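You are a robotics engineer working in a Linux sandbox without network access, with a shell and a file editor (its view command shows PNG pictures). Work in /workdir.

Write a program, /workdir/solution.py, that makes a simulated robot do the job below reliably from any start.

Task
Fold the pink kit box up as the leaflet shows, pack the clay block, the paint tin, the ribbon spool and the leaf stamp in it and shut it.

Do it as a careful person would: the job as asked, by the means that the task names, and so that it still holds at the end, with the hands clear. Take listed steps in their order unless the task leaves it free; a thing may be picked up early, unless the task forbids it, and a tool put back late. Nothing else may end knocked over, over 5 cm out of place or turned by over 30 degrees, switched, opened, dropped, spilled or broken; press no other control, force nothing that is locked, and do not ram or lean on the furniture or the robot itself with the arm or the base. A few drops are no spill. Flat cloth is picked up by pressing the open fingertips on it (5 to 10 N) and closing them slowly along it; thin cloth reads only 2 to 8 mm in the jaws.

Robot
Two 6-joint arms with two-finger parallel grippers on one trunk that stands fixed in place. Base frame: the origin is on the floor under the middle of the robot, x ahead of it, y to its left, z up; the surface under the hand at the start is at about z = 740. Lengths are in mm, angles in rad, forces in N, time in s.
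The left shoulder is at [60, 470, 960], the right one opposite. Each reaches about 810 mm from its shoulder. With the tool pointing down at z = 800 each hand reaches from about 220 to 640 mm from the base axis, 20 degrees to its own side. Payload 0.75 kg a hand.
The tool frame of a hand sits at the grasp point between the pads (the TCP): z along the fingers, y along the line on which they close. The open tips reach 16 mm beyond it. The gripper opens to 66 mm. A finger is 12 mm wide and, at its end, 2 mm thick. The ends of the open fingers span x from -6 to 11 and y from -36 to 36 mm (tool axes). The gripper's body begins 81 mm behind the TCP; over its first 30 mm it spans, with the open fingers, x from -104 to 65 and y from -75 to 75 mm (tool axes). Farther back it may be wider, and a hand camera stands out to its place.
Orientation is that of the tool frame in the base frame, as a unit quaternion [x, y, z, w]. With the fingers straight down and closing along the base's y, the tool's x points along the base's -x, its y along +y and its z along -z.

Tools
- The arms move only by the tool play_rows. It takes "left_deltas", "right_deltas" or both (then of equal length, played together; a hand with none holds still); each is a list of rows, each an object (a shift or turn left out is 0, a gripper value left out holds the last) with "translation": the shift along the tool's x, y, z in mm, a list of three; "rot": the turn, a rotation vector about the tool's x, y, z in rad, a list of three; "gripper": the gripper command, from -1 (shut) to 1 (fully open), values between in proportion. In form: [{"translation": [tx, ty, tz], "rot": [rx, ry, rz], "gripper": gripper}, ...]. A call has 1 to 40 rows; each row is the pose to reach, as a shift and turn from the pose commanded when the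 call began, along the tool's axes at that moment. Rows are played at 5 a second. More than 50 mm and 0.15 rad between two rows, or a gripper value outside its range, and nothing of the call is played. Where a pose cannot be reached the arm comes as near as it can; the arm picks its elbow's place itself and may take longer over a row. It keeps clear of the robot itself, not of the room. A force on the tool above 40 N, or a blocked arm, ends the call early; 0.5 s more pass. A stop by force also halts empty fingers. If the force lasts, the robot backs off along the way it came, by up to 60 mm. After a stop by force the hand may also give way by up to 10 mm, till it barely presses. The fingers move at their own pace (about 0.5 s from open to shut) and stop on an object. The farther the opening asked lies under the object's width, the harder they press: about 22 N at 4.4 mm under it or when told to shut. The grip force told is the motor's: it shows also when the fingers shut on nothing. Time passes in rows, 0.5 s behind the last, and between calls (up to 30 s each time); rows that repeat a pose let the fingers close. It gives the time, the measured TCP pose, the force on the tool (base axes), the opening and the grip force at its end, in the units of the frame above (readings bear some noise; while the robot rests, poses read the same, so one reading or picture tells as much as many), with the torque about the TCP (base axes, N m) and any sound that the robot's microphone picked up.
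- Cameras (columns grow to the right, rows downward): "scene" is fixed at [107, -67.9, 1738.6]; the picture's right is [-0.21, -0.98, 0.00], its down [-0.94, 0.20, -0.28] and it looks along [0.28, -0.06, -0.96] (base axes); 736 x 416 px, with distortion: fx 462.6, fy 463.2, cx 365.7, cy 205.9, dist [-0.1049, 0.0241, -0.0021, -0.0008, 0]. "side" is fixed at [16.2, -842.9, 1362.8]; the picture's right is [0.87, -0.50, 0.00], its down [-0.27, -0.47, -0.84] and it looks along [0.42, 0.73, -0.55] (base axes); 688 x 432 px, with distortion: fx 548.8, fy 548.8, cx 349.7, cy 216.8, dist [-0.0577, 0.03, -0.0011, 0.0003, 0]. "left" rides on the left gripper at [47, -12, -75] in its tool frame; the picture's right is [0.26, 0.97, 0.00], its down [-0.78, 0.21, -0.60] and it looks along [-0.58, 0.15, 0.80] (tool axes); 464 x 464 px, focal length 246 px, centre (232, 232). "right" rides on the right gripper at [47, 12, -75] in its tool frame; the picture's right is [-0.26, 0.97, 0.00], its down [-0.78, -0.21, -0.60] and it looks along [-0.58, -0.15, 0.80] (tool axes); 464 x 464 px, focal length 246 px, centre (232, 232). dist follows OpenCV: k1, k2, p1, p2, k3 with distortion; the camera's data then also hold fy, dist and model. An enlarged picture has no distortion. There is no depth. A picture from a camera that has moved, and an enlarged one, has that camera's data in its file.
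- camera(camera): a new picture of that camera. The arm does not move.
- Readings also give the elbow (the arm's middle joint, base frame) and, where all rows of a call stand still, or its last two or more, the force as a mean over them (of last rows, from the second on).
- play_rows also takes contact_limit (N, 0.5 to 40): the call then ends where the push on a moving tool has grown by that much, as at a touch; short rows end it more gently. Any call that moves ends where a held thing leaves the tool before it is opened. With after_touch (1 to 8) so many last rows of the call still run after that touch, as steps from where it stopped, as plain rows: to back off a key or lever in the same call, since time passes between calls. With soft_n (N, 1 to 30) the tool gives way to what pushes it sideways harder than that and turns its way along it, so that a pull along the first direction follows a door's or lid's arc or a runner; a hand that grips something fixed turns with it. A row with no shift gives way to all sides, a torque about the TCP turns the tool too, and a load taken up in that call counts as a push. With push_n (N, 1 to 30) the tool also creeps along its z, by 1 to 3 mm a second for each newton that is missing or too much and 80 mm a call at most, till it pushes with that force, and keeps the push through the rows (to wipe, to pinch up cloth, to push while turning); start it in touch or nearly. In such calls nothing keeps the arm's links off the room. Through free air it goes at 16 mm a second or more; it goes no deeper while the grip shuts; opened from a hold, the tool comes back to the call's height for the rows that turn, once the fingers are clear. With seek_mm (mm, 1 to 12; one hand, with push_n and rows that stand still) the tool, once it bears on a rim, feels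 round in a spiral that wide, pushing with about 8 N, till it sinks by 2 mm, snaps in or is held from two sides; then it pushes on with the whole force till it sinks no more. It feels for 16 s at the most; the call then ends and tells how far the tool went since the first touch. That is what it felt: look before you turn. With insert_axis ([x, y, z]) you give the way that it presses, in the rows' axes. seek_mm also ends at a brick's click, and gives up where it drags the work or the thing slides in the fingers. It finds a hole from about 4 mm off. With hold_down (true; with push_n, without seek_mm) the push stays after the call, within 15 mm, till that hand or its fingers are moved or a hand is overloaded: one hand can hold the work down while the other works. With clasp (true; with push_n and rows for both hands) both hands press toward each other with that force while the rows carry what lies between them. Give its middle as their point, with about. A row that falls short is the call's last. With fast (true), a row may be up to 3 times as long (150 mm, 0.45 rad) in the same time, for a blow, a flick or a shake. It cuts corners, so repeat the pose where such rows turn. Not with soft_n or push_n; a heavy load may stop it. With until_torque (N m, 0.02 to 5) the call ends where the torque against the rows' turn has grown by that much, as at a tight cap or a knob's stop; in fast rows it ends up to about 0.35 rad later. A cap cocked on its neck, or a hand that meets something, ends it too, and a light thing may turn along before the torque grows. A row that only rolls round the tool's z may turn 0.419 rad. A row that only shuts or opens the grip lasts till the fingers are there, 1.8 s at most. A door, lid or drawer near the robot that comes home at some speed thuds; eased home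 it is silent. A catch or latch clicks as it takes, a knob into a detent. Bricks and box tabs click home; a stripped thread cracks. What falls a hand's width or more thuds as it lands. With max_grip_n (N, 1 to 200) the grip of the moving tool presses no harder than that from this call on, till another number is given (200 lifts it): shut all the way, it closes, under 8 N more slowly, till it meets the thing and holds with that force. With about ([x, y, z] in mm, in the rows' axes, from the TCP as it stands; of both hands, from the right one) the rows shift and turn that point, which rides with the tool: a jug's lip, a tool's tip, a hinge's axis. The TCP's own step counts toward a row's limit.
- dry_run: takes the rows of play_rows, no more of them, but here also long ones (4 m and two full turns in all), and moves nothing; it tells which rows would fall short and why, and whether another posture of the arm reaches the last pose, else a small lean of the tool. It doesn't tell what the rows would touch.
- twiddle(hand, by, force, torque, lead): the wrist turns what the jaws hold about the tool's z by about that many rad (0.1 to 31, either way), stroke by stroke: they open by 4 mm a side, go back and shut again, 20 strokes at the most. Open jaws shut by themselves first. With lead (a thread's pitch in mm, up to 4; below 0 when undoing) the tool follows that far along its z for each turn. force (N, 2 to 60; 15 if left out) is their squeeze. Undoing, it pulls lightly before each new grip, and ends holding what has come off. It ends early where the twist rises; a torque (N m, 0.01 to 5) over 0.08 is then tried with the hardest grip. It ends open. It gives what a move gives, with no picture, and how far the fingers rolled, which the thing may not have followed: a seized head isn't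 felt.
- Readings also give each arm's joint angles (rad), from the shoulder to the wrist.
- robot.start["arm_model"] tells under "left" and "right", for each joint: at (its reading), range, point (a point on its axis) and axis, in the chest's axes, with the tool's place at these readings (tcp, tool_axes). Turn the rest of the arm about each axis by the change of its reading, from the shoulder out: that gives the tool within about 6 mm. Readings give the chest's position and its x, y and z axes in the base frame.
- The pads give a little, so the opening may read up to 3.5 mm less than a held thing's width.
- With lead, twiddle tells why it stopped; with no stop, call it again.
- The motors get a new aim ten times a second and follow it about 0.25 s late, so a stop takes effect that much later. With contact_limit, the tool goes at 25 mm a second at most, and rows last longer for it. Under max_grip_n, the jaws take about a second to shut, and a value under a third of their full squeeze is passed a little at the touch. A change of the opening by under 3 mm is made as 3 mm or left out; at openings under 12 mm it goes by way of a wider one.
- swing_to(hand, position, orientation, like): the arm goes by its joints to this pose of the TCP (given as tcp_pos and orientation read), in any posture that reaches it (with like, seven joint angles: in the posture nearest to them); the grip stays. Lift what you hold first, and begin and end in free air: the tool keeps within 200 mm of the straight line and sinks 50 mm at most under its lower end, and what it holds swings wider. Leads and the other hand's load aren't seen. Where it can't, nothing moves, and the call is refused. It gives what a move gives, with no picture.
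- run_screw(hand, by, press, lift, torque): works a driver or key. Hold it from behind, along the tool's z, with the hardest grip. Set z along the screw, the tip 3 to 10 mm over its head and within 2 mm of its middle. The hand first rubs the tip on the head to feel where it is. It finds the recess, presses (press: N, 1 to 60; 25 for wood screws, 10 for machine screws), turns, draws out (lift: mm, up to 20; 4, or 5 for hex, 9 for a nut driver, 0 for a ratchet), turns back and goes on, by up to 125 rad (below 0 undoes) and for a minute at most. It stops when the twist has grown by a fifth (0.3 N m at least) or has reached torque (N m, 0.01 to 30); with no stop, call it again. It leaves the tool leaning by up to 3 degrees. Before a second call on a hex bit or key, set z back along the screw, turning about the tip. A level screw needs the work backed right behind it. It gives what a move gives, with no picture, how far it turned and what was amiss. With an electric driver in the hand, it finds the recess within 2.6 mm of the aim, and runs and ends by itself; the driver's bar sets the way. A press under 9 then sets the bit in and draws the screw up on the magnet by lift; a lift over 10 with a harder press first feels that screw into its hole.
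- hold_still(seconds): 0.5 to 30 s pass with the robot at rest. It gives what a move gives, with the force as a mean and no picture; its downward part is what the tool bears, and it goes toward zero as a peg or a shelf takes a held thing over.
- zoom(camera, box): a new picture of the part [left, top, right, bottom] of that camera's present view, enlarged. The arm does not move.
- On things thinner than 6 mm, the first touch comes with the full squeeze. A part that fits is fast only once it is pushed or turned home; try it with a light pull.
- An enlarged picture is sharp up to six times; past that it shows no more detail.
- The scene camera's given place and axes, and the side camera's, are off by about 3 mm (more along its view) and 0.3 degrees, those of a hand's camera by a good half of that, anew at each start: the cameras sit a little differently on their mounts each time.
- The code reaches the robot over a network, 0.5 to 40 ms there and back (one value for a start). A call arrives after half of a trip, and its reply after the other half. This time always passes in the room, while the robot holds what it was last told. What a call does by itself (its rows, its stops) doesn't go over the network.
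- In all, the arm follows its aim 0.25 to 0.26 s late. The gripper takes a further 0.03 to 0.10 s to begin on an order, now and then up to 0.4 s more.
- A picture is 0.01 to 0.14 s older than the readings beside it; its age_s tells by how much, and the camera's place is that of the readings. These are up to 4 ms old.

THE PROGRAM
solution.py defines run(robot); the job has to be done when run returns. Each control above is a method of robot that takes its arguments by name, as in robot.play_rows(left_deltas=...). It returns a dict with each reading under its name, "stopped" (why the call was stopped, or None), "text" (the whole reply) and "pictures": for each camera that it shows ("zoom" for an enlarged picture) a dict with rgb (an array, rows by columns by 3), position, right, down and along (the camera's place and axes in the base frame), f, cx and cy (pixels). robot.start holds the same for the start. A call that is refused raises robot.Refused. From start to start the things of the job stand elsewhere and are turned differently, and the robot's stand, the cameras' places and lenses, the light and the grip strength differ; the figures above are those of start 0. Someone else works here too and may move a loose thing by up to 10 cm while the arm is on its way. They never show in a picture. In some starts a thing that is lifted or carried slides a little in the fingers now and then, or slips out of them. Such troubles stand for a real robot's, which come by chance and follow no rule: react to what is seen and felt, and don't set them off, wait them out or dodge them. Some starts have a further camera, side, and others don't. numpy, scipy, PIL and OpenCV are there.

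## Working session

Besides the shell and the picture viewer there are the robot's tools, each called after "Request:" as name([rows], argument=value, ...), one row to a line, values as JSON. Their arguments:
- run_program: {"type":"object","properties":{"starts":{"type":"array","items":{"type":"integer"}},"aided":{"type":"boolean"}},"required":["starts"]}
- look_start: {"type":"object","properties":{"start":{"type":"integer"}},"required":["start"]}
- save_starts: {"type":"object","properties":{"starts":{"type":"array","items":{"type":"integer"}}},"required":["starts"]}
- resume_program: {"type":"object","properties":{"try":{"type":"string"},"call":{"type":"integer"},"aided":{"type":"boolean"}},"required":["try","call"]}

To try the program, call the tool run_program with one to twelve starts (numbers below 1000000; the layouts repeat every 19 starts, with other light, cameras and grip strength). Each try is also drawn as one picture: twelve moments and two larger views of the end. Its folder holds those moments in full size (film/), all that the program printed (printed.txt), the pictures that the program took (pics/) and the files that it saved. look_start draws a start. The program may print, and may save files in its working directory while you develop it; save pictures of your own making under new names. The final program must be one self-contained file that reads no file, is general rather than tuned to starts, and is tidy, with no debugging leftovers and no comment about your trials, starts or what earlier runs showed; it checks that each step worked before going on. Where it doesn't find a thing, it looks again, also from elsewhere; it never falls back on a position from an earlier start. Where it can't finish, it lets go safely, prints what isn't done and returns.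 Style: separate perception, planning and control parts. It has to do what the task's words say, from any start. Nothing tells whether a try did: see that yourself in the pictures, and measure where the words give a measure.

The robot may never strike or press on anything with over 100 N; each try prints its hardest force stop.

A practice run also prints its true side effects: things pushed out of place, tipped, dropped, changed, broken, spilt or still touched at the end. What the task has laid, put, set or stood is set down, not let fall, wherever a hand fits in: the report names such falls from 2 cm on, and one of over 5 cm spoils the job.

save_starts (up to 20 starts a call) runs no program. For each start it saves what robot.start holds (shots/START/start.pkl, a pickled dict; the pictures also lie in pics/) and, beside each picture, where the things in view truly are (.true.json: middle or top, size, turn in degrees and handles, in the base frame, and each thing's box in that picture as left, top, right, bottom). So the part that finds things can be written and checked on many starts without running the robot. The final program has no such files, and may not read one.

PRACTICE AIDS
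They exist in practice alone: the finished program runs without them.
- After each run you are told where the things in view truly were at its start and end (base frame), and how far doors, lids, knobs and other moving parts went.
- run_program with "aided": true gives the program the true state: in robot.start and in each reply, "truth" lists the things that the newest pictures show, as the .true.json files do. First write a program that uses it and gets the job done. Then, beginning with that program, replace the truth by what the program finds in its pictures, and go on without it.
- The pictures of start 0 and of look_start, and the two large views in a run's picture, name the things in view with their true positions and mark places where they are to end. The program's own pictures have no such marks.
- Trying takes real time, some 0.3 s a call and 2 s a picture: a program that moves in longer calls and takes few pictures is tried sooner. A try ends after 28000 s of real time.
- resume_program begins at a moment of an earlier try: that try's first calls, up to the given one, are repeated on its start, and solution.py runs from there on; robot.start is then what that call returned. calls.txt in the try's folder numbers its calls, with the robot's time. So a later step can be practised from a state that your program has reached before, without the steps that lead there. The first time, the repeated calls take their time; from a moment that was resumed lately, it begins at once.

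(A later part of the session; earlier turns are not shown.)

```bash
cd /workdir && cat src/6_job.py
```

```text
# ========================================================================= the job

ATTEMPTS = 4
MOST_LAG = 6  # how far the hand may stay above its way while the lid is not stuck
ROLLED_WALL = 14  # the opening reads no more than this on the rolled front wall
GAP_SLACK = 6  # how far the opening may read from the width of a thing that is held
ROLLED = TRAY | {"top": 79, "inner": 100}
UNROLLED = [WALLS_UP | {"front": 49, "top": 50, "inner": 52}, WALLS_UP | {"front": 44, "top": 20, "inner": 8}]

# act() does a step once. outcomes are the folds that it may leave, the wanted ones first, and
# done() tells whether it is finished. The folds in `settles` are then known without looking.
Step = namedtuple("Step", "task act outcomes done attempts settles", defaults=(ATTEMPTS, {}))


class Job:
    def __init__(self, robot):
        self.scene = Scene()
        self.rig = Rig(robot, self.scene.belief)
        self.arms = self.rig.arms
        self.back_raised = False

    @property
    def box(self):
        return self.scene.box

    def steps(self):
        """The leaflet's steps, with the packing before the last."""
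        def fold(task, place, work, name, angles, least, **more):
            return Step(task, partial(self.fold, place, work), [{name: angle} for angle in angles],
                        lambda: self.box.angles[name] > least, **more)

        def ear(task, place, work, name, *angles):
            return fold(task, place, work, name, angles, angles[0] - 32, settles={name: angles[0]})

        lifts = variants(lid_lift_ways, (-250, -235), (25, 15), ["right"], last=60)
        return [
            fold("raising the right-hand wall", SIDES_PLACE, side_work("-"), "side-", (78, 8, 40), 60),
            fold("raising the left-hand wall", SIDES_PLACE, side_work("+"), "side+", (78, 8, 40), 60),
            ear("folding the right-hand front ear", SIDES_PLACE, front_ear_work("-"), "front ear-", 68),
            ear("folding the left-hand front ear", SIDES_PLACE, front_ear_work("+"), "front ear+", 68),
            fold("raising the front wall", FRONT_PLACE, front_work(), "front", (44, 8), 30),
            Step("rolling the front wall over", self.lock_front, [ROLLED] + UNROLLED, self.tray_locked, 4, TRAY),
            ear("folding the right-hand back ear", FRONT_PLACE, back_ear_work("-"), "back ear-", 92, 30),
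            ear("folding the left-hand back ear", BACK_PLACE, back_ear_work("+"), "back ear+", 92, 30),
            fold("folding the left-hand wing", BACK_PLACE, wing_work("+"), "wing+", (88, 8, 50), 83),
            fold("folding the right-hand wing", BACK_PLACE, wing_work("-"), "wing-", (88, 8, 50), 83),
            fold("folding the flap", BACK_PLACE, flap_work(), "flap", (76, 8, 45), 68),
            Step("lifting the lid", partial(self.fold, PACK_PLACE, lid_work(lifts, 60)),
                 [{"back": LIFTED_REST, "lid": -2}], lambda: self.lid_slope() > 6),
            Step("raising the back wall", self.raise_back, [{"back": BACK_REST, "lid": -2}], lambda: self.back_raised),
            Step("packing the things", self.pack_next, [], lambda: not self.unpacked(), 14),
            Step("shutting the lid", self.shut_lid,
                 [{"back": back, "lid": lid} for back, lid in ((88, 92), (85, 68), (80, 45), (45, 30), (BACK_REST, 0))],
                 lambda: self.lid_slope() > 166),
            Step("pressing the lid down", self.press_lid, [{"back": 88, "lid": 92}], lambda: self.lid_slope() > 175),
        ]

    def begin(self):
        for hand in HANDS:
            self.rig.regain_track(hand)
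        self.survey()
        self.calibrate()

    def carry_out(self, step):
        """Do a step, look whether it worked, and do it again if not."""
        for _ in range(step.attempts):
            if step.done():
                break
            unchanged = [{name: self.box.angles[name] for name in folds} for folds in step.outcomes[:1]]
            guesses = step.outcomes + unchanged
            try:
                step.act()
            except Trouble as trouble:
                print(f"{step.task}: {trouble}")
                guesses = unchanged + step.outcomes
                self.let_go()
            self.review(guesses)
        if not step.done():
            raise Trouble(f"{step.task} did not work")
        self.scene.belief.know(step.settles)

    # ---- looking

    def survey(self, guesses=()):
        """With the hands out of the way, look at the whole table."""
        self.go_home(*HANDS)
        for _ in range(3):
            self.scene.belief.loosen("box", [3, 3, 1.5])
            if self.scene.take_in(self.rig.shoot("scene"), [{}, *guesses]):
                return
        raise Trouble("the box is not to be seen")

    def review(self, guesses):
        """See which of the guesses about the folds is right: first from close by, then from above."""
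        near = [hand for hand in HANDS if not self.at_home(hand)]
        if near:
            self.scene.belief.loosen("box", [4, 4, 2])
            for name in self.standing_free():
                self.scene.belief.loosen(name, 5)
            self.scene.belief.choose([self.rig.shoot(hand) for hand in near], guesses or [{}])
        self.survey(guesses)

    def standing_free(self):
        """The creases that are bent and held by nothing else, so that handling the box may change them."""
        locked = list(TRAY) if self.tray_locked() else []
        return [name for name, angle in self.box.angles.items() if angle > 25 and name not in locked and "ear" not in name]

    def sight(self, hand):
        """A hand takes a close look at the box, which has to lie where it was seen."""
        shot, belief = self.rig.shoot(hand), self.scene.belief
        if not belief.observe(shot).good and misfit(belief.corrected(shot), self.box) > 3 * CLEARLY:
            raise Trouble(f"the {hand} hand does not see the box where it lay")

    def look_from(self, strokes):
        """The corrected shot from the best of these vantages, or None if none is free."""
        for plan in feasible(self.arms, strokes, None, self.room())[:1]:
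            self.approach(plan.stroke)
            shot = self.rig.shoot(plan.stroke.hand)
            self.scene.belief.observe(shot)
            return self.scene.belief.corrected(shot)
        return None

    def calibrate(self):
        """Each hand looks at the blank from several sides, which shows the faults of its readings."""
        for hand in HANDS:
            points = [self.box.at(*spot) for spot in ((130, 0), (60, 60), (60, -60), (0, -90))]
            for facing in (-100, -35, 35, 100):
                self.look_from(vantages(hand, points, facing))
            self.survey()

    def search(self, names):
        """The hands look over the table, part by part, till these things are found."""
        for hand, along, across in (("right", 280, 480), ("left", 480, 240), ("right", 100, 500),
                                    ("left", 450, 390), ("left", 300, 260), ("right", 0, 420)):
            if all(name in self.scene.things for name in names):
                return
            point = on_table(along, across)
            view = self.look_from([stroke for facing in range(-135, 136, 45) for stroke in vantages(hand, [point], facing)])
            if view:
                self.scene.note_things(view, point, 130)
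            self.survey()
        if any(name not in self.scene.things for name in names):
            raise Trouble("the " + " or the ".join(names) + " is not to be found")

    # ---- moving the hands

    def room(self, without=None):
        return Room(np.vstack([self.scene.obstacles(without), standing(self.box.cloud())]))

    def travel(self, hand, goal, load=None):
        arm, other, room = self.arms[hand], self.arms[OTHER[hand]], self.room(without=load)
        if not arm.tracked:
            self.rig.regain_track(hand)
        target = arm.spheres([Row(arm.joints(goal.tip, goal.R), goal.gap, NO_FORCE)])
        rows = apart(target, other.spheres([other.aim])) > 0 and route(arm, goal, room, other, bool(load))
        if not rows and goal is not HOME[hand]:
            self.go_home(other.hand)
            rows = route(arm, goal, room, other, bool(load))
        if not rows:
            raise NoRoom(f"the {hand} hand finds no free way")
        self.rig.play({hand: rows})

    def at_home(self, hand):
        return np.linalg.norm(self.arms[hand].goal.tip - HOME[hand].tip) < 25

    def go_home(self, *hands):
        """If one hand is in the other's way, it goes first."""
        for hand in hands[:-1]:
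            with contextlib.suppress(NoRoom):
                self.go_home(hand)
        for hand in reversed(hands):
            if not self.at_home(hand):
                self.travel(hand, HOME[hand])

    def approach(self, *strokes):
        """Bring each hand to the start of its stroke."""
        goals = {stroke.hand: stroke.ways(self.box)[0] for stroke in strokes}
        for _ in range(2):
            for hand, goal in goals.items():
                now = self.arms[hand].goal
                if np.linalg.norm(now.tip - goal.tip) > 1 or np.abs(now.R - goal.R).max() > 0.02:
                    self.travel(hand, goal)

    def let_go(self):
        """Both hands open a little and rise, the one that holds the work down last."""
        for arm in sorted(self.arms.values(), key=lambda arm: -arm.aim.push[2]):
            if not self.at_home(arm.hand):
                with contextlib.suppress(Trouble):
                    self.rig.lift_off(arm.hand, gap=np.clip(arm.gap + 12, 28, OPEN))

    # ---- moving the things

    def transfer(self, name, targets):
        """Take a thing and set it down on one of the targets, or on the way to one."""
        take, grip, target = plan_transfer(self.arms, self.scene.things[name], targets, self.box, self.scene.obstacles(name))
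        thing, box = self.pick_up(name, take, grip), self.box
        try:
            self.travel(take.hand, putting_ways(target, grip)[0], load=name)
            if target.foot[2] > TABLE_Z:
                self.sight(take.hand)
                target = target._replace(foot=self.box.at(*box.local(target.foot)))
        except Slipped:
            raise
        except Trouble:
            target = thing
            self.travel(take.hand, putting_ways(target, grip)[0], load=name)
        self.rig.move({take.hand: putting_ways(target, grip)})
        self.rig.move({take.hand: leaving_ways(target, grip)}, max_grip_n=200)
        self.scene.note(target)

    def pick_up(self, name, take, grip):
        """Gives the thing as it lay."""
        hand, arm, thing = take.hand, self.arms[take.hand], self.scene.things[name]
        self.travel(hand, take.ways(thing)[0])
        seen, likeness = find_thing(self.scene.belief.corrected(self.rig.shoot(hand)), name, thing.foot, 25, thing.foot[2])
        twist = 0 if thing.kind.round else (seen.yaw - thing.yaw + 90) % 180 - 90
        if likeness < 0.6 or abs(twist) > 12 or np.linalg.norm(seen.foot - thing.foot) > 18:
            raise Trouble(f"the {name} is not where it was seen")
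        thing = seen._replace(yaw=thing.yaw + twist)
        self.scene.note(thing)
        ways = take.ways(thing)
        self.rig.move({hand: ways})
        self.rig.play({hand: [arm.aim._replace(gap=0)] * 4}, max_grip_n=thing.kind.grip)
        if abs(arm.gap - grip_width(thing, grip)) > GAP_SLACK:
            raise Trouble(f"the {name} is not in the grip")
        self.rig.move({hand: [ways[-1]._replace(tip=ways[-1].tip + 30 * UP, gap=0, step=15)]})
        return thing

    def unpacked(self):
        return [name for name in KINDS if name not in self.scene.packed]

    def pack_next(self):
        name = self.unpacked()[0]
        self.search([name])
        goal = around(PACK_PLACE.box(self.scene.edge), self.box)[0]
        if not lies_at(self.box, goal, 20, 8):
            self.bring(PACK_PLACE, goal)
        self.transfer(name, packing_spots(self.scene.things[name], self.box, self.scene.obstacles(name)))

    def clear_the_way(self, place, goal):
        """Set aside the things that lie where the box is going to be moved or folded."""
        self.search(list(KINDS))
        for _ in range(12):
            swept = swept_by(self.box, goal, place, self.scene.edge)
            in_the_way = [thing for thing in self.scene.loose.values() if gaps_to(swept, thing.cloud()).min() < SWEEP_MARGIN]
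            if not in_the_way:
                return
            thing = min(in_the_way, key=lambda thing: thing.foot @ ACROSS)
            try:
                self.transfer(thing.name, parking_spots(thing, swept, self.scene.obstacles(thing.name)))
            except NoRoom:
                raise
            except Trouble as trouble:
                print(f"setting the {thing.name} aside: {trouble}")
                self.let_go()
            self.survey()
        raise Trouble("the things would not be got out of the way")

    # ---- moving the box

    def bring(self, place, goal):
        for _ in range(4):
            self.clear_the_way(place, goal)
            if self.tray_locked():
                self.tow(goal)
            else:
                self.slide(goal)
            self.survey()
            if lies_at(self.box, goal, 10, 4):
                return
        raise Trouble("the box would not be moved into place")

    def slide(self, goal):
        """Both hands press on the flat card and slide it."""
        strokes = plan_slide(self.arms, self.box, goal, self.room())
        self.approach(*strokes)
        self.sight("left")
        paths = {stroke.hand: stroke.ways(self.box) for stroke in strokes}
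        self.rig.move({hand: ways[:3] for hand, ways in paths.items()})
        self.scene.belief.expect(goal, 20)
        self.rig.move(dragged({hand: ways[2:] for hand, ways in paths.items()}))
        self.rig.lift_off(*HANDS)

    def tow(self, goal):
        """One hand takes the tray by its front wall and draws it along."""
        strokes = [towing(stroke, goal) for stroke in variants(wall_grip_ways, (20, 0, 40, -20, 55, -40))]
        stroke = best(feasible(self.arms, strokes, self.box, Room(self.scene.obstacles())))
        self.approach(stroke)
        self.sight(stroke.hand)
        ways = [way._replace(step=min(way.step, 20)) for way in stroke.ways(self.box)]
        self.scene.belief.expect(goal, 8)
        self.rig.move({stroke.hand: ways})
        self.rig.lift_off(stroke.hand, gap=34)

    # ---- folding

    def get_ready(self, place, work):
        """Bring the box to where there is room for some work, and the hands over it. Gives their strokes."""
        pair, goals = None, around(place.box(self.scene.edge), self.box)
        if lies_at(self.box, goals[0], 22, 8):
            self.clear_the_way(place, self.box)
            with contextlib.suppress(NoRoom):
                pair = pair_up(self.arms, work, self.box, self.scene.obstacles())
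        if not pair:
            self.bring(place, plan_place(self.arms, work, goals, self.scene.fixtures()))
            pair = pair_up(self.arms, work, self.box, self.scene.obstacles())
        self.approach(*reversed(pair))
        self.sight(pair[0].hand)
        return pair

    def fold(self, place, work):
        """One hand holds the card down while the other makes its stroke."""
        stroke, hold = self.get_ready(place, work)
        self.rig.move({hold.hand: hold.ways(self.box)})
        self.rig.stroke(stroke.hand, stroke.ways(self.box), hold.hand, self.scene.shows)
        self.rig.lift_off(hold.hand)

    def tray_locked(self):
        return self.rig.clicks > 0

    def lock_front(self):
        """Roll the front wall over the ears; once it is rolled, press its tabs home."""
        if min(self.box.angles[name] for name in ("front", "side+", "side-")) > 78:
            self.seat_tabs()
            return
        roll, prop = self.get_ready(FRONT_PLACE, roll_work())
        self.sight(prop.hand)
        ways, propping = roll.ways(self.box), prop.ways(self.box)
        for prop_part, roll_part in (("down", "raise"), ("in", "catch"), ("out", "roll")):
            self.rig.move({prop.hand: part_of(propping, prop_part)})
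            self.rig.stroke(roll.hand, part_of(ways, roll_part), prop.hand)
        for _ in range(3):
            if self.arms[roll.hand].gap > ROLLED_WALL:
                self.rig.stroke(roll.hand, part_of(ways, "squeeze"), prop.hand)
        self.rig.stroke(roll.hand, part_of(ways, "release"), prop.hand)
        self.rig.lift_off(roll.hand, gap=30)
        self.rig.lift_off(prop.hand, gap=54)

    def seat_tabs(self):
        """Pinch the rolled wall's foot and press on its top, till both tabs have clicked."""
        self.scene.belief.know(ROLLED)
        self.survey()
        for u, alongs in ((87, (30, 0, -30)), (85, (-40, -20, 0)), (89, (40, 20, 0))):
            for strokes in (variants(pinch_ways, alongs), variants(seat_ways, alongs, (0, 12, -12, 24, -24), u=u)):
                stroke = best(feasible(self.arms, strokes, self.box, Room(self.scene.obstacles(), self.box.cloud())))
                self.approach(stroke)
                self.sight(stroke.hand)
                self.rig.stroke(stroke.hand, stroke.ways(self.box))
                if self.rig.clicks > 1:
                    return

    def raise_back(self):
        self.fold(PACK_PLACE, lid_work(lid_pushes(back_ways), 90))
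        self.back_raised = True

    def lid_slope(self):
        return self.box.angles["back"] + self.box.angles["lid"]

    def shut_lid(self):
        """One hand pushes the lid over, while the other holds the tray and guides the flap into it."""
        push, guide = self.get_ready(PACK_PLACE, shut_work())
        self.sight(guide.hand)
        pushing, guiding = push.ways(self.box), guide.ways(self.box)
        self.rig.stroke(guide.hand, part_of(guiding, "down", "out"))
        self.rig.stroke(push.hand, part_of(pushing, "over"))
        for _ in range(3):
            if self.lid_follows(push.hand, part_of(pushing, "near")):
                self.rig.stroke(guide.hand, part_of(guiding, "scoop"))
                if self.lid_follows(push.hand, part_of(pushing, "in")):
                    self.rig.stroke(guide.hand, part_of(guiding, "away"))
                    self.rig.stroke(push.hand, part_of(pushing, "press"))
                    return
            self.rig.stroke(push.hand, part_of(pushing, "near")[:1])
            self.rig.stroke(guide.hand, part_of(guiding, "out"))
        self.rig.stroke(guide.hand, part_of(guiding, "away"))
        raise Trouble("the lid does not go down")

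    def lid_follows(self, hand, ways):
        """Push the lid down way by way, but stop where it is stuck."""
        for way in ways:
            self.rig.stroke(hand, [way])
            if self.arms[hand].tip[2] - way.tip[2] > MOST_LAG:
                return False
        return True

    def press_lid(self):
        stroke = best(feasible(self.arms, lid_pushes(pressing_ways), self.box, Room(self.scene.obstacles())))
        self.approach(stroke)
        self.rig.stroke(stroke.hand, stroke.ways(self.box))


def run(robot):
    job = Job(robot)
    steps_left = job.steps()
    try:
        job.begin()
        while steps_left:
            job.carry_out(steps_left[0])
            del steps_left[0]
        print("The box is folded, packed and shut.")
    except Trouble as trouble:
        print(f"Stopped: {trouble}. Not done: {', '.join(step.task for step in steps_left)}.")
        job.let_go()
        with contextlib.suppress(Trouble):
            job.go_home(*HANDS)
```

```bash
cd /workdir && cat src/3_belief.py
```

```text
def table_grid(middle, reach, spacing, z):
    """A square of points at the level z; rows run along x and columns along y."""
    offsets = np.arange(-round(reach / spacing), round(reach / spacing) + 1) * spacing
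    return np.stack(np.meshgrid(middle[0] + offsets, middle[1] + offsets, [z], indexing="ij"), -1)[:, :, 0]


TABLE_MIDDLE = on_table(250, 380)


def find_box(view, box, twist):
    """Search the whole table for a box that is folded like this one, and turned from it by `twist` at most."""
    spacing, half = 4.0, 95
    grid = table_grid(TABLE_MIDDLE, 620, spacing, TABLE_Z)
    evidence = view.sample(view.pink.astype(np.float32) - view.green, grid)
    best = (-np.inf, box)
    for yaw in box.yaw + np.arange(-twist, twist, 4):
        shape = np.zeros((2 * half + 1,) * 2, np.float32)
        for outline in box.moved(box.x, box.y, yaw).outlines().values():
            shadow = view.origin + (outline - view.origin) * (TABLE_Z - view.origin[2]) / (outline - view.origin)[:, 2:]
            cv2.fillPoly(shape, [np.round((shadow - box.origin)[:, 1::-1] / spacing + half).astype(np.int32)], 1.0)
        _, score, _, (column, row) = cv2.minMaxLoc(cv2.matchTemplate(evidence, shape, cv2.TM_CCORR))
        if score > best[0]:
            best = (score, box.moved(*grid[row + half, column + half, :2], yaw))
    return best[1]


# ---- the things and the leaflet in a picture

PINK = (2.37, 1.52, 1.9)  # the card's colour as a multiple of the table's
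LIKE = 0.75               # the likeness from which a thing counts as found


def balanced(view):
    """The picture's colours as multiples of the table's, with the pink card made to look like table."""
    if view.green.sum() + view.pink.sum() < 2000:
        raise Trouble("a picture shows neither the table nor the box")
    colours = view.smooth / np.median(np.vstack([view.smooth[view.green], view.smooth[view.pink] / PINK]), 0)
    colours[view.pink] = 1.0
    colours[colours.max(2) < 0.8] = 0.8
    return colours.astype(np.float32)


def drawing(kind, yaw, spacing):
    """A thing's top, with a strip of table around it."""
    local = table_grid((0, 0), np.hypot(*kind.size[:2]) / 2 + 4 - 3 * kind.round, spacing, 0.0) @ turn(UP, yaw)
    picture = np.ones(local.shape, np.float32)
    for shape, length, width, offset, colour in kind.patches:
        x, y = np.abs(local[..., 0]), np.abs(local[..., 1] - offset)
        outside = (np.maximum(x - length / 2, y - width / 2) if shape == "box"
                   else (np.hypot(x / length, y / width) - 0.5) * width)
        cover = np.clip(0.5 - outside / max(spacing, 2), 0, 1)[..., None]
        picture += cover * (colour - picture)
    return picture


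def find_thing(view, name, middle, reach, floor):
    """The best likeness of a thing within reach of a point, and how like it is, up to 1."""
    kind, colours = KINDS[name], balanced(view)
    yaws = np.arange(0, 360, 12)
    for spacing in (3.0, 1.0):
        grid = table_grid(middle, reach + max(kind.size), spacing, floor + kind.size[2])
        top_view, found = view.sample(colours, grid, outside=1.0), []
        for yaw in [0] if kind.round else yaws:
            pattern = drawing(kind, yaw, spacing)
            scores = cv2.matchTemplate(top_view, pattern, cv2.TM_CCOEFF_NORMED)
            gain = cv2.matchTemplate(top_view, pattern, cv2.TM_CCOEFF) / (pattern.var((0, 1)).sum() * len(pattern) ** 2)
            _, score, _, (column, row) = cv2.minMaxLoc(scores * np.clip(gain / 0.45, 0, 1))
            found.append((score, yaw, *grid[row + len(pattern) // 2, column + len(pattern) // 2, :2]))
        score, yaw, *middle = max(found)
        reach, yaws = 0, yaw + np.arange(-10, 11, 2)
    return Thing(name, np.array([*middle, floor]), yaw), score


def find_edge(view):
    """How far across the table its left edge lies."""
    acrosses = np.arange(60.0, 300.0, 2.0)
    grid = np.array([[on_table(along, across) for along in np.arange(240, WALL - 20, 4.0)] for across in acrosses])
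    table = view.sample(view.green | view.pink, grid).mean(1)
    return acrosses[np.argmin(np.cumsum(table - table.max() / 3))]


def brink(edge):
    """Points that stand for the drop beside the table."""
    return np.array([on_table(along, across, 2) for along in np.arange(0, WALL, 6) for across in edge + 3 - np.arange(0, 60, 8)])


def find_leaflet(view, edge):
    """Points on the leaflet, which leans back from its foot line; none where it is not seen."""
    grid = table_grid(TABLE_MIDDLE, 520, 4.0, TABLE_Z)
    colours = view.sample(balanced(view), grid)
    paper = (colours.min(2) > 1.35) & (grid @ ALONG < WALL - 40) & (grid @ ACROSS > edge + 200)
    labels, count = ndimage.label(ndimage.binary_opening(ndimage.binary_fill_holes(paper), iterations=2))
    sizes = np.bincount(labels.ravel(), minlength=2)
    if count == 0 or sizes[1:].max() < 1000:
        return NOTHING
    shadow = grid[labels == 1 + sizes[1:].argmax()]
    backs = [turn(UP, angle) @ ACROSS for angle in np.arange(-30, 30.5, 0.5)]
    back = max(backs, key=lambda way: np.sum(shadow @ way < np.min(shadow @ way) + 16))
    foot = shadow[shadow @ back < np.min(shadow @ back) + 16]
    side = np.cross(UP, back)
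    corner = TABLE_Z * UP + np.min(foot @ back) * back + np.max(foot @ side) * side
    rise = np.cos(LEAFLET_LEAN) * UP + np.sin(LEAFLET_LEAN) * back
    return np.array([corner - a * side + b * rise for a in range(-6, 430, 12) for b in range(0, 301, 12)])


# ---- what all pictures so far have shown

CLEARLY = 60  # a difference in misfit that is more than noise


def hand_error(hand, q, faults):
    """How a hand truly stands against its reading: a shift, and a turn about the TCP.

    The faults are the joints' zero offsets, the sag of shoulder and elbow, and a fixed shift and turn.
    """
    read = forward(hand, q)
    sag = -faults[6:8] * read.jacobian[2, 1:3] / 500
    true = forward(hand, q + faults[:6] + np.r_[0, sag, 0, 0, 0])
    return np.r_[true.tcp - read.tcp, rotvec(true.R @ read.R.T)] + faults[8:]


class Belief:
    """One Gaussian over the arms' faults, the cameras' mounts, and the box's place and folds."""

    ARM = np.r_[np.radians([1.3, 0.6, 0.6, 4, 1.5, 4, 0.4, 0.4]), 3, 3, 3, np.radians([0.4] * 3)]
    HAND_MOUNT = np.r_[1.8, 1.8, 1.8, np.radians([0.2] * 3)]
    SCENE_MOUNT = np.r_[3, 3, 6, np.radians([0.3] * 3)]
    NOISE = {"scene": np.r_[0.5, 0.5, 0.5, np.radians([0.02] * 3)],
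             **dict.fromkeys(HANDS, np.r_[0.8, 0.8, 0.8, np.radians([0.15] * 3)])}

    def __init__(self):
        spreads = {"left": self.ARM, "right": self.ARM, "left camera": self.HAND_MOUNT,
                   "right camera": self.HAND_MOUNT, "scene camera": self.SCENE_MOUNT,
                   "box": np.ones(3), **{name: [0.2] for name in PANELS}}
        ends = np.cumsum([len(spread) for spread in spreads.values()])
        self.index = {key: np.arange(end - len(spread), end) for (key, spread), end in zip(spreads.items(), ends)}
        self.mean = np.zeros(ends[-1])
        self.cov = np.diag(np.concatenate(list(spreads.values())) ** 2)

    def reset(self, key, value, spread):
        index = self.index[key]
        self.mean[index] = value
        self.cov[index], self.cov[:, index] = 0.0, 0.0
        self.cov[index, index] = np.square(spread)

    def expect(self, box, spread):
        self.reset("box", [box.x, box.y, box.yaw], [spread, spread, spread / 3])

    def know(self, folds):
        """Take these folds as given; the box's place was fitted to others, and is the less certain."""
        for name, angle in folds.items():
            self.reset(name, angle, 0.4)
            self.loosen("box", [1.5, 1.5, 0.3])

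    def loosen(self, key, spread):
        self.cov[self.index[key], self.index[key]] += np.square(spread)

    def spread(self, key):
        return np.sqrt(self.cov[self.index[key], self.index[key]])

    @property
    def box(self):
        return Box(*self.mean[self.index["box"]], {name: self.mean[self.index[name][0]] for name in PANELS})

    def hand_error(self, hand, q):
        return hand_error(hand, q, self.mean[self.index[hand]])

    def camera_error(self, camera, q, state):
        mount = state[self.index[camera + " camera"]]
        if camera not in HANDS:
            return mount
        return hand_error(camera, q, state[self.index[camera]]) + (mount.reshape(2, 3) @ forward(camera, q).R.T).ravel()

    def corrected(self, shot):
        return shot.view.shifted(shot.pivot, self.camera_error(shot.camera, shot.q, self.mean))

    def observe(self, shot):
        """Learn from the box's outline in a picture, if that fits. Gives the fit."""
        loose = [name for name in PANELS if self.spread(name)[0] > 0.5]
        index = np.concatenate([self.index[key] for key in ["box"] + loose])

        def unknowns(state):
            return np.r_[self.camera_error(shot.camera, shot.q, state), state[index]]

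        expected, angles = unknowns(self.mean), self.box.angles
        H = np.column_stack([(unknowns(self.mean + step) - expected) / 1e-4 for step in np.eye(len(self.mean)) * 1e-4])
        prior = H @ self.cov @ H.T + np.diag(np.r_[self.NOISE[shot.camera], [0.01] * 3, [0.7] * len(loose)] ** 2)

        def place(values):
            values = expected + values
            return Box(*values[6:9], angles | dict(zip(loose, values[9:]))), shot.view.shifted(shot.pivot, values[:6])

        fit = fit_outline(shot.view, place, prior)
        if fit.good:
            gain = self.cov @ H.T @ np.linalg.inv(prior)
            self.mean += gain @ fit.values
            self.cov -= gain @ (prior - np.linalg.inv(np.linalg.inv(prior) + fit.information)) @ gain.T
        return fit

    def choose(self, shots, guesses, twist=0):
        """Go on with the first guess about the folds, or with one that explains the pictures clearly better.

        With a twist, the box is searched for anew. Says whether it fitted in all the pictures.
        """
        trials = []
        for folds in guesses:
            trial = copy.deepcopy(self)
            for name, angle in folds.items():
                trial.reset(name, angle, 12)
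            if twist:
                trial.expect(find_box(trial.corrected(shots[0]), trial.box, twist), 8)
            fitted = [trial.observe(shot).good for shot in shots]
            cost = sum(misfit(trial.corrected(shot), trial.box) for shot in shots)
            trials.append((cost + CLEARLY * bool(trials), all(fitted), trial))
        _, fitted, trial = min(trials, key=lambda entry: entry[0])
        self.mean, self.cov = trial.mean, trial.cov
        return fitted


Shot = namedtuple("Shot", "camera view q pivot")  # a view, with the joints and TCP as read if it is a hand's


class Scene:
    """What is known of the table: its edge, the box, the four things and the leaflet."""

    def __init__(self):
        self.belief, self.edge, self.leaflet = Belief(), None, NOTHING
        self.loose, self.packed = {}, {}  # the things outside the tray, and those in it in the box's axes
        self.most_twist = 180             # how far the box may be turned from how it was last seen

    @property
    def box(self):
        return self.belief.box

    @property
    def things(self):
        box = self.box
        return self.loose | {name: Thing(name, box.at(*thing.foot), thing.yaw + box.yaw) for name, thing in self.packed.items()}

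    def forget(self, name):
        self.loose.pop(name, None)
        self.packed.pop(name, None)

    def note(self, thing):
        box = self.box
        self.forget(thing.name)
        if box.angles["inner"] > 80 and box.room_left(thing) > 0:
            self.packed[thing.name] = Thing(thing.name, box.local(thing.foot), thing.yaw - box.yaw)
        else:
            self.loose[thing.name] = thing

    def fixtures(self):
        return np.vstack([self.leaflet, brink(self.edge)]) if self.edge else self.leaflet

    def obstacles(self, without=None):
        return np.vstack([self.fixtures()] + [thing.cloud() for name, thing in self.things.items() if name != without])

    def take_in(self, shot, guesses):
        """Learn from a picture of the whole table. Says whether the box was found."""
        if not (self.belief.choose([shot], guesses) or self.belief.choose([shot], guesses, self.most_twist)):
            return False
        view, self.most_twist = self.belief.corrected(shot), 60
        self.edge = self.edge or find_edge(view)
        if not len(self.leaflet):
            self.leaflet = find_leaflet(view, self.edge)
        self.note_things(view, TABLE_MIDDLE, 400)
        return True

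    def note_things(self, view, middle, reach):
        """Find each thing where it was, or else within reach of a point. One that is hidden keeps its place."""
        lost = [name for name in KINDS if name not in self.things]
        for name, thing in self.things.items():
            seen, likeness = find_thing(view, name, thing.foot, 9, thing.foot[2])
            if likeness > LIKE:
                self.note(seen)
                continue
            lost.append(name)
            covered = name in self.packed and self.box.angles["back"] + self.box.angles["lid"] > 60
            if not covered and view.sample(view.pink | view.green, thing.cloud()).mean() > 0.7:
                self.forget(name)
        for seen, likeness in sorted((find_thing(view, name, middle, reach, TABLE_Z) for name in lost), key=lambda f: -f[1]):
            others = [thing for name, thing in self.things.items() if name != seen.name]
            if likeness > LIKE and all(np.linalg.norm(seen.foot - other.foot) > 30 for other in others):
                self.note(seen._replace(foot=np.r_[seen.foot[:2], self.box.floor(seen.foot)]))

    def shows(self, shot, folds):
        """Whether a picture shows these creases bent about so far, rather than lying as they did."""
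        view, box = self.belief.corrected(shot), self.box

        def least(parts):
            return min(misfit(view, box.bent({name: box.angles[name] + part * (angle - box.angles[name])
                                              for name, angle in folds.items()})) for part in parts)

        return least((0.6, 0.8, 1.0, 1.2)) < least((0.0, 0.15, 0.3)) + CLEARLY
```

```bash
cd /workdir && grep -n -i "thing\|not where" runs/067_start7/log.txt | tail -40 | cut -c1-220; cat dev.py | head -150
```

```text
732:thing paint tin 25 [223.3 518.7] 0 0.53
739:thing leaf stamp 9 [396.4 486.8] 260 0.88
740:thing paint tin 9 [223.3 518.7] 0 0.93
741:thing ribbon spool 9 [137.9 521.5] 0 0.88
742:thing clay block 9 [292.3 260.7] 330 0.95
745:thing paint tin 25 [223.3 518.7] 0 0.52
752:thing leaf stamp 9 [396.4 486.8] 260 0.88
753:thing paint tin 9 [223.3 518.7] 0 0.93
754:thing ribbon spool 9 [137.9 521.5] 0 0.88
755:thing clay block 9 [292.4 260.7] 330 0.95
758:thing paint tin 25 [223.3 518.7] 0 0.52
765:thing leaf stamp 9 [396.4 486.8] 260 0.87
766:thing paint tin 9 [223.3 518.7] 0 0.93
767:thing ribbon spool 9 [137.9 521.5] 0 0.88
768:thing clay block 9 [292.4 260.8] 330 0.95
771:thing paint tin 25 [223.3 518.7] 0 0.49
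778:thing leaf stamp 9 [396.4 486.8] 260 0.87
779:thing paint tin 9 [223.3 518.7] 0 0.93
780:thing ribbon spool 9 [137.9 521.5] 0 0.88
781:thing clay block 9 [292.4 260.8] 330 0.95
784:thing paint tin 25 [223.3 518.7] 0 0.50
791:thing leaf stamp 9 [396.4 486.8] 260 0.88
792:thing paint tin 9 [223.3 518.7] 0 0.93
793:thing ribbon spool 9 [137.9 521.5] 0 0.88
794:thing clay block 9 [292.3 260.9] 330 0.95
797:thing paint tin 25 [223.3 518.7] 0 0.50
804:thing leaf stamp 9 [396.4 486.8] 260 0.87
805:thing paint tin 9 [223.3 518.7] 0 0.93
806:thing ribbon spool 9 [137.9 521.5] 0 0.88
807:thing clay block 9 [292.4 260.9] 330 0.95
810:thing paint tin 25 [223.3 518.7] 0 0.51
817:thing leaf stamp 9 [396.4 486.8] 260 0.87
818:thing paint tin 9 [223.3 518.7] 0 0.93
819:thing ribbon spool 9 [137.9 521.5] 0 0.88
820:thing clay block 9 [292.4 260.9] 330 0.95
823:thing paint tin 25 [223.3 518.7] 0 0.54
830:thing leaf stamp 9 [396.4 486.8] 260 0.87
831:thing paint tin 9 [223.3 518.7] 0 0.93
832:thing ribbon spool 9 [137.9 521.5] 0 0.88
833:thing clay block 9 [292.4 260.9] 330 0.95
"""development harness: runs stages of the job from src/, with checkpoints and comparisons with the truth"""
import glob,pickle,copy,os,sys,time,traceback,types
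M=types.ModuleType('job'); sys.modules['job']=M
exec(compile(''.join(open(f).read() for f in sorted(glob.glob('/workdir/src/[1-9]*.py'))),'ALL','exec'),M.__dict__)
globals().update({k:v for k,v in M.__dict__.items() if not k.startswith('__')})
np.set_printoptions(precision=1,suppress=True,linewidth=220)
TN={'side-':'left side','side+':'right side','front ear-':'left front ear','front ear+':'right front ear','back ear-':'left back ear','back ear+':'right back ear','front':'front wall','top':'wall top','inner':'inner wall','back':'back wall','lid':'lid','wing-':'left lid wing','wing+':'right lid wing','flap':'lid flap'}
class Proxy:
    def __init__(s,r,n=0): s.r=r; s.n=n; s.start=r.start; s.Refused=r.Refused; s.truth={}; s.time=0; s.note(r.start); s.log=open('log.txt','a')
    def note(s,rep):
        for t in rep.get('truth') or []: s.truth[t['name']]=t
        s.time=rep.get('time',s.time); s.last=rep
    def __getattr__(s,k):
        def f(*a,**kw):
            s.n+=1; rep=getattr(s.r,k)(*a,**kw); s.note(rep)
            for l in rep.get('text','').split('\n'):
                if l.startswith('heard'): (L if 'click' in l else print)('   [%d] %s'%(s.n,l[:110]))
            return rep
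        return f
def L(*a): print(*a,file=open('log.txt','a'))
def st(p): return np.array([p@ALONG,p@ACROSS])
def tr(r,k): return r.truth.get('pink kit box '+TN.get(k,'-'),{}).get('now',np.nan)
SEEN={}
def state(job,tag=''):
    r=job.rig.robot; b=job.box; t=r.truth.get('pink kit box'); e=''
    if t: e='err %s'%np.r_[b.origin[:2]-t['centre'][:2],(b.yaw+90-t['yaw']+180)%360-180]
    (L if QUIET else print)(tag,'#%d t=%.0f'%(r.n,r.time),'box',st(b.origin),'%.1f'%b.yaw,e,' '.join('%s=%.0f/%.0f'%(k.replace(' ear','E'),a,tr(r,k)) for k,a in b.angles.items() if (abs(a)>1 or abs(tr(r,k))>2) and (abs(a-SEEN.get(k,(0,0))[0])>2 or abs(tr(r,k)-SEEN.get(k,(0,0))[1])>2)))
    SEEN.update({k:(a,tr(r,k)) for k,a in b.angles.items()})
def save(job,name):
    r=job.rig.robot; job.rig.robot=None; pickle.dump((job,r.n),open(f'ck_{name}.pkl','wb')); job.rig.robot=r
def load(robot,path):
    job,n=pickle.load(open(path,'rb')); job.rig.robot=Proxy(robot,n); job.rig.__dict__.setdefault('clicks',0)
    if 'scene' not in job.__dict__:
        job.scene=M.Scene(); job.scene.belief,job.scene.loose,job.scene.leaflet=job.belief,job.things,job.leaflet; job.back_raised=False
    if 'things' in job.scene.__dict__:
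        job.scene.loose,job.scene.packed={},{}
        for t in job.scene.__dict__.pop('things').values(): job.scene.note(t)
    job.scene.__dict__.setdefault("most_twist",60); job.scene.__dict__.setdefault("edge",145)
    for a in job.arms.values(): a.__dict__.setdefault('command',a.loaded+a.lead)
    SEEN.update({k:(a,np.nan) for k,a in job.box.angles.items()}); return job
NOW=[]
def dump(b,shots,g):
    if not NOW or len(g)<2 or os.environ.get('PAR'): return
    r=NOW[0]; sh=[]
    for s in shots:
        v=copy.copy(s.view); v.smooth=None; v.rgb=cv2.imencode('.png',v.rgb)[1]; v.pink,v.green=np.packbits(v.pink),np.packbits(v.green); sh.append(s._replace(view=v))
    pickle.dump((b,sh,g,{k:tr(r,k) for k in TN}),open('ch_%03d.pkl'%r.n,'wb'))
def hook():
    obs=M.Belief.observe; ch=M.Belief.choose; inside=[]
    def observe(s,shot):
        f=obs(s,shot); L('  try' if inside else 'look',shot.camera,f.matched,round(f.share,2),'sur %.1f'%f.surprise,*(['m',int(misfit(s.corrected(shot),s.box))] if inside else [f.values[:3],np.degrees(f.values[3:6])]),f.values[6:],'' if f.good else 'POOR'); return f
    M.Belief.observe=observe
    def choose(s,shots,g,*a):
        dump(s,shots,g); inside.append(1); r=ch(s,shots,g,*a); inside.pop(); L('chose',r,len(g),{k:round(s.box.angles[k]) for x in g for k in x}); return r
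    M.Belief.choose=choose
    sh=M.Scene.shows
    def shows(s,shot,folds):
        v=s.belief.corrected(shot); b=s.box; r=sh(s,shot,folds)
        L('shows',r,{k:round(a) for k,a in folds.items()},[int(misfit(v,b.bent({n:b.angles[n]+p*(a-b.angles[n]) for n,a in folds.items()}))) for p in (0,.15,.3,.6,.8,1,1.2)]); return r
    M.Scene.shows=shows
    play=M.Rig.play
    def p(s,paths,**k):
        try: play(s,paths,**k)
        except M.Trouble as e: L('T STOP',str(e)[:150]); raise
        finally: L('#%d'%s.robot.n,*['%s n=%d tip %s z%.1f miss %s gap %.1f'%(h,len(r),st(s.arms[h].tip),s.arms[h].tip[2]-740,s.arms[h].tip-s.arms[h].goal.tip,s.arms[h].gap)+' F%.0f,%.0f,%.0f g%.0f'%(*(np.array(s.robot.last.get(h+'_wrist_force',[0,0,0]))@s.arms[h].belief.box.R),s.robot.last.get(h+'_gripper_force',0)) for h,r in paths.items()],' '.join('%s=%.0f'%(k.replace(' ear','E'),tr(s.robot,k)) for k in TN if abs(tr(s.robot,k))>2))
    M.Rig.play=p
    bp=M.best_pair
    def b(f,s):
        L('plans',len(f),len(s)); r=bp(f,s); L('pair',*[(x.hand,getattr(x.ways,'keywords',None)) for x in r]); return r
    M.best_pair=b
    bt=M.plan_transfer
    def t(arms,thing,*a):
        r=bt(arms,thing,*a); L('transfer',thing.name,st(thing.foot),'->',st(r[2].foot),r[0].hand,tuple(r[1]),'%.0f'%(r[2].yaw-thing.yaw)); return r
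    M.plan_transfer=t
    ft=M.find_thing
    def f(v,name,*a):
        r=ft(v,name,*a); L('thing',name,a[1],st(r[0].foot),r[0].yaw,'%.2f'%r[1]); return r
    M.find_thing=f
hook()
NAMES='side- side+ fear- fear+ front roll bear- bear+ wing+ wing- flap lift back pack shut press'.split()
QUIET=[]
def stages(robot,names,ck=None):
    """names: 'begin', step names or ranges 'a..b' of NAMES, or functions(job)"""
    job=load(robot,ck) if ck else M.Job(Proxy(robot)); todo=[]; NOW[:]=[job.rig.robot]
    for n in names: todo+=NAMES[NAMES.index(n.split('..')[0]):NAMES.index(n.split('..')[1])+1] if isinstance(n,str) and '..' in n else [n]
    steps=dict(zip(NAMES,job.steps()))
    try:
        for n in todo:
            t0=time.process_time(); L('STAGE',n)
            if n in steps: job.carry_out(steps[n])
            elif isinstance(n,str): getattr(job,n)()
            else: n(job); n=n.__name__
            state(job,n+' cpu%.0f'%(time.process_time()-t0)); save(job,n)
        if QUIET: print('finished')
    except Exception as e:
        del QUIET[:]; print(e if isinstance(e,M.Trouble) else traceback.format_exc()[-700:]); state(job,'FAILED in %s'%n)
    return job
def why(job,strokes,subject,room):
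    for s in strokes:
        ways=s.ways(subject); k=getattr(s.ways,'keywords',{})
        try: rows=[Row(job.arms[s.hand].joints(w.tip,w.R),w.gap,NO_FORCE) for w in ways]
        except Trouble: continue
        q=np.array([r.q for r in rows]); sl=np.minimum(q-JOINT_LOW,JOINT_HIGH-q); i,j=np.unravel_index(sl.argmin(),sl.shape)
        c,r=job.arms[s.hand].spheres(rows); f=FINGERS
        parts=dict(chest=np.maximum(c[...,0]-CHEST,c[...,2]-880)-15-r,wall=WALL-8-c@ALONG-r,fing=room.for_fingers.query(c[:,:f])[0]-r[:,:f],body=room.for_body.query(c[:,f:])[0]-r[:,f:]-6,table=c[:,f:,2]-740-r[:,f:]-6)
        print(s.hand,{a:b for a,b in k.items() if a not in('size','name','last')},'slack %.2f way%d q%d'%(sl.min(),i,j+1),' '.join('%s %.0f@%d,%d'%(n,p.min(),*np.unravel_index(p.argmin(),p.shape)) for n,p in parts.items() if p.min()<20))
def trace(job,names,chunk=1):
    """from now on strokes run in short calls and are logged"""
    r=job.rig.robot; stroke=M.Rig.stroke.__wrapped__ if hasattr(M.Rig.stroke,'__wrapped__') else M.Rig.stroke; play=M.Rig.play; ctx={}
    def s(rig,hand,ways,holder_=None,shows=None):
        holder=holder_ or OTHER[hand]
        ctx.update(hand=hand,holder=holder,box=job.box,c0=np.array(r.truth['pink kit box']['centre']),h0=rig.arms[holder].tip,y0=r.truth['pink kit box']['yaw'])
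        def p(rig,paths,**k):
            for i in range(0,len(paths[hand]),chunk):
                play(rig,{h:x[i:i+chunk] for h,x in paths.items()},**k); A=rig.arms[hand]; b=ctx['box']; t=r.truth['pink kit box']
                I=lambda v:','.join('%d'%round(x) for x in v); L('T at',I(b.local(A.tip)),'push',I(A.goal.push@b.R),'lag',I((A.goal.tip-A.tip)@b.R),'gap %.0f/%.0f'%(A.aim.gap,A.gap),'|',' '.join('%.0f'%tr(r,n) for n in names),'| box',I((t['centre']-ctx['c0'])@b.R),'%.0f'%(t['yaw']-ctx['y0']),'F %.0f %.0f'%tuple(np.linalg.norm(r.last[h+'_wrist_force']) for h in (hand,holder)))
                if ctx.get('joints') or getattr(M,'JOINTS',0): L('J q',np.round(1000*A.q).astype(int),'err',np.round(1000*(A.q-A.aim.q)).astype(int),'load',np.round(1000*(A.loaded-A.aim.q)).astype(int),'lead',np.round(1000*A.lead).astype(int),'F',np.array(r.last[hand+'_wrist_force'])@b.R)
        M.Rig.play=p
        try: stroke(rig,hand,ways,holder_,shows)
        finally: M.Rig.play=play
    s.__wrapped__=stroke; M.Rig.stroke=s
def untrace(job): M.Rig.stroke=M.Rig.stroke.__wrapped__
def sync(job):
    """a replay may have gone otherwise than the first run: take new bearings"""
    for h in HANDS: job.arms[h].read(job.rig.robot.start); job.arms[h].lose_track(); job.rig.regain_track(h)
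    job.survey()
def show(job,tag):
    r=job.rig.robot; job.rig.shoot('scene'); T=r.truth; z=lambda n:T['pink kit box '+n]['centre'][2]
    L('T',tag,'t=%.0f'%r.time,'lid z',z('lid'),'flap z',z('lid flap'),*['%s=%.1f'%(n,tr(r,n)) for n in ('back','lid','flap','wing-','wing+','back ear+','back ear-')])
```

```bash
cd /workdir && ls runs/067_start7/pics | tail -12; sed -n 715,735p runs/067_start7/log.txt | cut -c1-200; sed -n 1,196p src/2_vision.py | head -90; grep -n "KINDS" -A28 src/1_geometry.py | sed -n 1,70p
```

```text
447_right.json
447_right.png
449_right.json
449_right.png
451_scene.json
451_scene.png
453_right.json
453_right.png
455_right.json
455_right.png
457_scene.json
457_scene.png
thing ribbon spool 9 [137.2 520.8] 0 0.88
thing clay block 9 [292.3 260.7] 330 0.95
transfer paint tin [223.3 518.7] -> [252.6 340.1] right (210, 0, 0, 1) 361
#367 right n=19 tip [225.4 518.9] z76.5 miss [1.6 1.3 0.5] gap 65.5 F-7,4,0 g0 side-=89 side+=89 frontE-=90 frontE+=90 backE-=94 backE+=93 front=90 top=80 inner=99 back=24 lid=-3 wing-=90 wing+=91 fla
thing paint tin 25 [223.3 518.7] 0 0.49
#369 right n=4 tip [228.2 518.6] z97.5 miss [1.7 2.2 1. ] gap 65.5 F-0,-1,-4 g0 side-=89 side+=89 frontE-=90 frontE+=90 backE-=94 backE+=93 front=90 top=80 inner=99 back=24 lid=-3 wing-=90 wing+=91 fl
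  try right 207 0.99 sur 0.5 m 5209 [-0.3  0.4  0.9  0.1 -0.1  0.  -0.   0.1] 
chose True 1 {}
#371 right n=19 tip [-86.1 452.4] z240.5 miss [-1.  -0.8  0.5] gap 65.5 F4,-4,0 g0 side-=89 side+=89 frontE-=90 frontE+=90 backE-=94 backE+=93 front=90 top=80 inner=99 back=24 lid=-3 wing-=90 wing+=91
  try scene 501 0.94 sur 0.6 m 13492 [ 0.3 -0.4 -0.8 -0.1 -0.   0.2 -0.   0.1] 
chose True 1 {}
thing leaf stamp 9 [396.4 486.8] 260 0.88
thing paint tin 9 [223.3 518.7] 0 0.93
thing ribbon spool 9 [137.2 520.8] 0 0.88
thing clay block 9 [292.3 260.7] 330 0.95
transfer paint tin [223.3 518.7] -> [252.6 340.1] right (210, 0, 0, 1) 361
#373 right n=19 tip [222.6 520. ] z76.2 miss [ 0.4 -1.4  0.2] gap 65.5 F-7,4,1 g0 side-=89 side+=89 frontE-=90 frontE+=90 backE-=94 backE+=93 front=90 top=80 inner=99 back=24 lid=-3 wing-=90 wing+=91 
thing paint tin 25 [223.3 518.7] 0 0.53
#375 right n=4 tip [222.  522.2] z98.3 miss [ 1.1 -1.9  2.1] gap 65.5 F-0,0,-3 g0 side-=89 side+=89 frontE-=90 frontE+=90 backE-=94 backE+=93 front=90 top=80 inner=99 back=24 lid=-3 wing-=90 wing+=91 
  try right 180 0.98 sur 0.3 m 5055 [-0.8 -0.   0.3 -0.1  0.1  0.   0.   0. ] 
chose True 1 {}

# ====================================================================== perception


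class View:
    """A picture with its camera, and the pixels sorted into pink card and green table."""

    def __init__(self, picture):
        self.rgb = picture["rgb"]
        self.origin = np.array(picture["position"], float)
        self.axes = np.column_stack([picture["right"], picture["down"], picture["along"]])
        self.focal = np.array([picture["f"], picture.get("fy") or picture["f"]])
        self.centre = np.array([picture["cx"], picture["cy"]])
        self.dist = np.zeros(5) if picture.get("dist") is None else np.array(picture["dist"], float)
        self.smooth = cv2.GaussianBlur(self.rgb.astype(np.float32), (0, 0), 0.9)
        red, green, blue = np.moveaxis(np.log(self.smooth + 3), 2, 0)
        magenta, bright = red + blue - 2 * green, self.smooth.max(2)
        self.pink = (magenta > 0.17) & (red - green > 0.2) & (bright > 50)
        self.green = (magenta < -0.14) & (red - green < 0.06) & (blue - green < -0.05) & (bright > 30)

    def hide(self, points):
        """Count the pixels of a convex body neither as card nor as table."""
        covered = np.zeros(self.pink.shape, np.uint8)
        cv2.fillConvexPoly(covered, cv2.convexHull(np.round(self.project(points)).astype(np.int32)), 1)
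        self.pink, self.green = self.pink & (covered == 0), self.green & (covered == 0)

    def shifted(self, pivot, error):
        """The same picture with its camera moved by an error: a shift, and a turn about the pivot."""
        view, R = copy.copy(self), spin(error[3:])
        view.origin, view.axes = pivot + error[:3] + R @ (self.origin - pivot), R @ self.axes
        return view

    def project(self, points):
        d = (np.asarray(points) - self.origin) @ self.axes
        xy = d[..., :2] / np.maximum(d[..., 2:], 1.0)
        if self.dist.any():
            k1, k2, p1, p2, k3 = self.dist
            x, y = xy[..., 0], xy[..., 1]
            r2 = np.minimum(x * x + y * y, 1.2)
            g = 1 + r2 * (k1 + r2 * (k2 + r2 * k3))
            xy = np.stack([x * g + 2 * p1 * x * y + p2 * (r2 + 2 * x * x),
                           y * g + p1 * (r2 + 2 * y * y) + 2 * p2 * x * y], -1)
        return self.centre + self.focal * xy

    def depth(self, points):
        return (np.asarray(points) - self.origin) @ self.axes[:, 2]

    def hit(self, pixels, z):
        """Where the rays through these pixels meet the level z."""
        xy = (np.asarray(pixels, float).reshape(-1, 2) - self.centre) / self.focal
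        if self.dist.any():
            xy = cv2.undistortPoints(xy[:, None], np.eye(3), self.dist)[:, 0]
        rays = np.c_[xy, np.ones(len(xy))] @ self.axes.T
        return self.origin + rays * ((z - self.origin[2]) / np.minimum(rays[:, 2:], -1e-3))

    def sample(self, layer, points, outside=0):
        """The values of an image layer at points of the room."""
        pixel = np.floor(self.project(points)).astype(int)
        size = np.array(layer.shape[1::-1])
        seen = np.all((pixel >= 0) & (pixel < size), -1) & (self.depth(points) > 10)
        pixel = np.clip(pixel, 0, size - 1)
        values = layer[pixel[..., 1], pixel[..., 0]]
        values[~seen] = outside
        return values

    def card_edges(self):
        """Pixels where pink card ends over the table, and the normals there."""
        red = self.smooth[..., 0] - self.smooth[..., 1]
        kernel = np.ones((7, 7), np.uint8)
        level = red - (cv2.dilate(red, kernel) + cv2.erode(red, kernel)) / 2
        near = ((ndimage.distance_transform_edt(~self.pink) < 2.5)
                & (ndimage.distance_transform_edt(~self.green) < 5))
        points = []
        for step in ((0, 1), (1, 0)):
            here = level[:level.shape[0] - step[0], :level.shape[1] - step[1]]
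            there = level[step[0]:, step[1]:]
            crossing = (here * there < 0) & (np.abs(here - there) > 3) & near[step[0]:, step[1]:]
            part = here[crossing] / (here[crossing] - there[crossing])
            points.append(np.argwhere(crossing) + part[:, None] * step)
        points = np.vstack(points)
        index = tuple(np.round(points).astype(int).T)
        slope = np.stack([cv2.Sobel(red, -1, 1, 0, ksize=5)[index], cv2.Sobel(red, -1, 0, 1, ksize=5)[index]], 1)
        return points[:, ::-1] + 0.5, -slope / (np.linalg.norm(slope, axis=1, keepdims=True) + 1e-6)


# ---- the box in a picture

def rim_samples(outline, spacing=2.0):
    """Points along a panel's outline, with the directions out of the panel."""
    following = np.roll(outline, -1, 0)
282:KINDS = {
283-    "clay block": Kind((75, 50, 18), False, 6, [("box", 75, 50, 0, WHITE), ("box", 75, 9, 20.5, BLUE)]),
284-    "paint tin": Kind((46, 46, 19), True, 12, [("oval", 46, 46, 0, BLUE), ("oval", 35, 35, 0, WHITE)]),
285-    "ribbon spool": Kind((52, 52, 18), True, 8, [("oval", 52, 52, 0, WHITE), ("oval", 48, 48, 0, YELLOW)]),
286-    "leaf stamp": Kind((50, 34, 19), False, 12, [("box", 50, 34, 0, (2.0, 1.55, 1.3)),
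287-                                                 ("oval", 37, 20, 0, (0.9, 1.2, 0.85))]),
288-}
289-
290-
291-class Thing(namedtuple("Thing", "name foot yaw")):
292-    """One of the things to pack; foot is the middle of its underside."""
293-
294-    @property
295-    def kind(self):
296:        return KINDS[self.name]
297-
298-    @property
299-    def radius(self):
300-        length, width, _ = self.kind.size
301-        return (length if self.kind.round else np.hypot(length, width)) / 2
302-
303-    def cloud(self):
304-        length, width, height = self.kind.size
305-        angles = np.linspace(0, 2 * np.pi, 32, endpoint=False)
306-        rim = np.c_[np.cos(angles), np.sin(angles)]
307-        if not self.kind.round:
308-            rim /= np.abs(rim).max(1, keepdims=True)
309-        local = np.vstack([np.c_[rim * scale * [length / 2, width / 2], np.full(len(rim), z)]
310-                           for scale, z in ((1, 3), (1, height / 2), (1, height), (0.5, height))])
311-        return self.foot + local @ turn(UP, self.yaw).T
```

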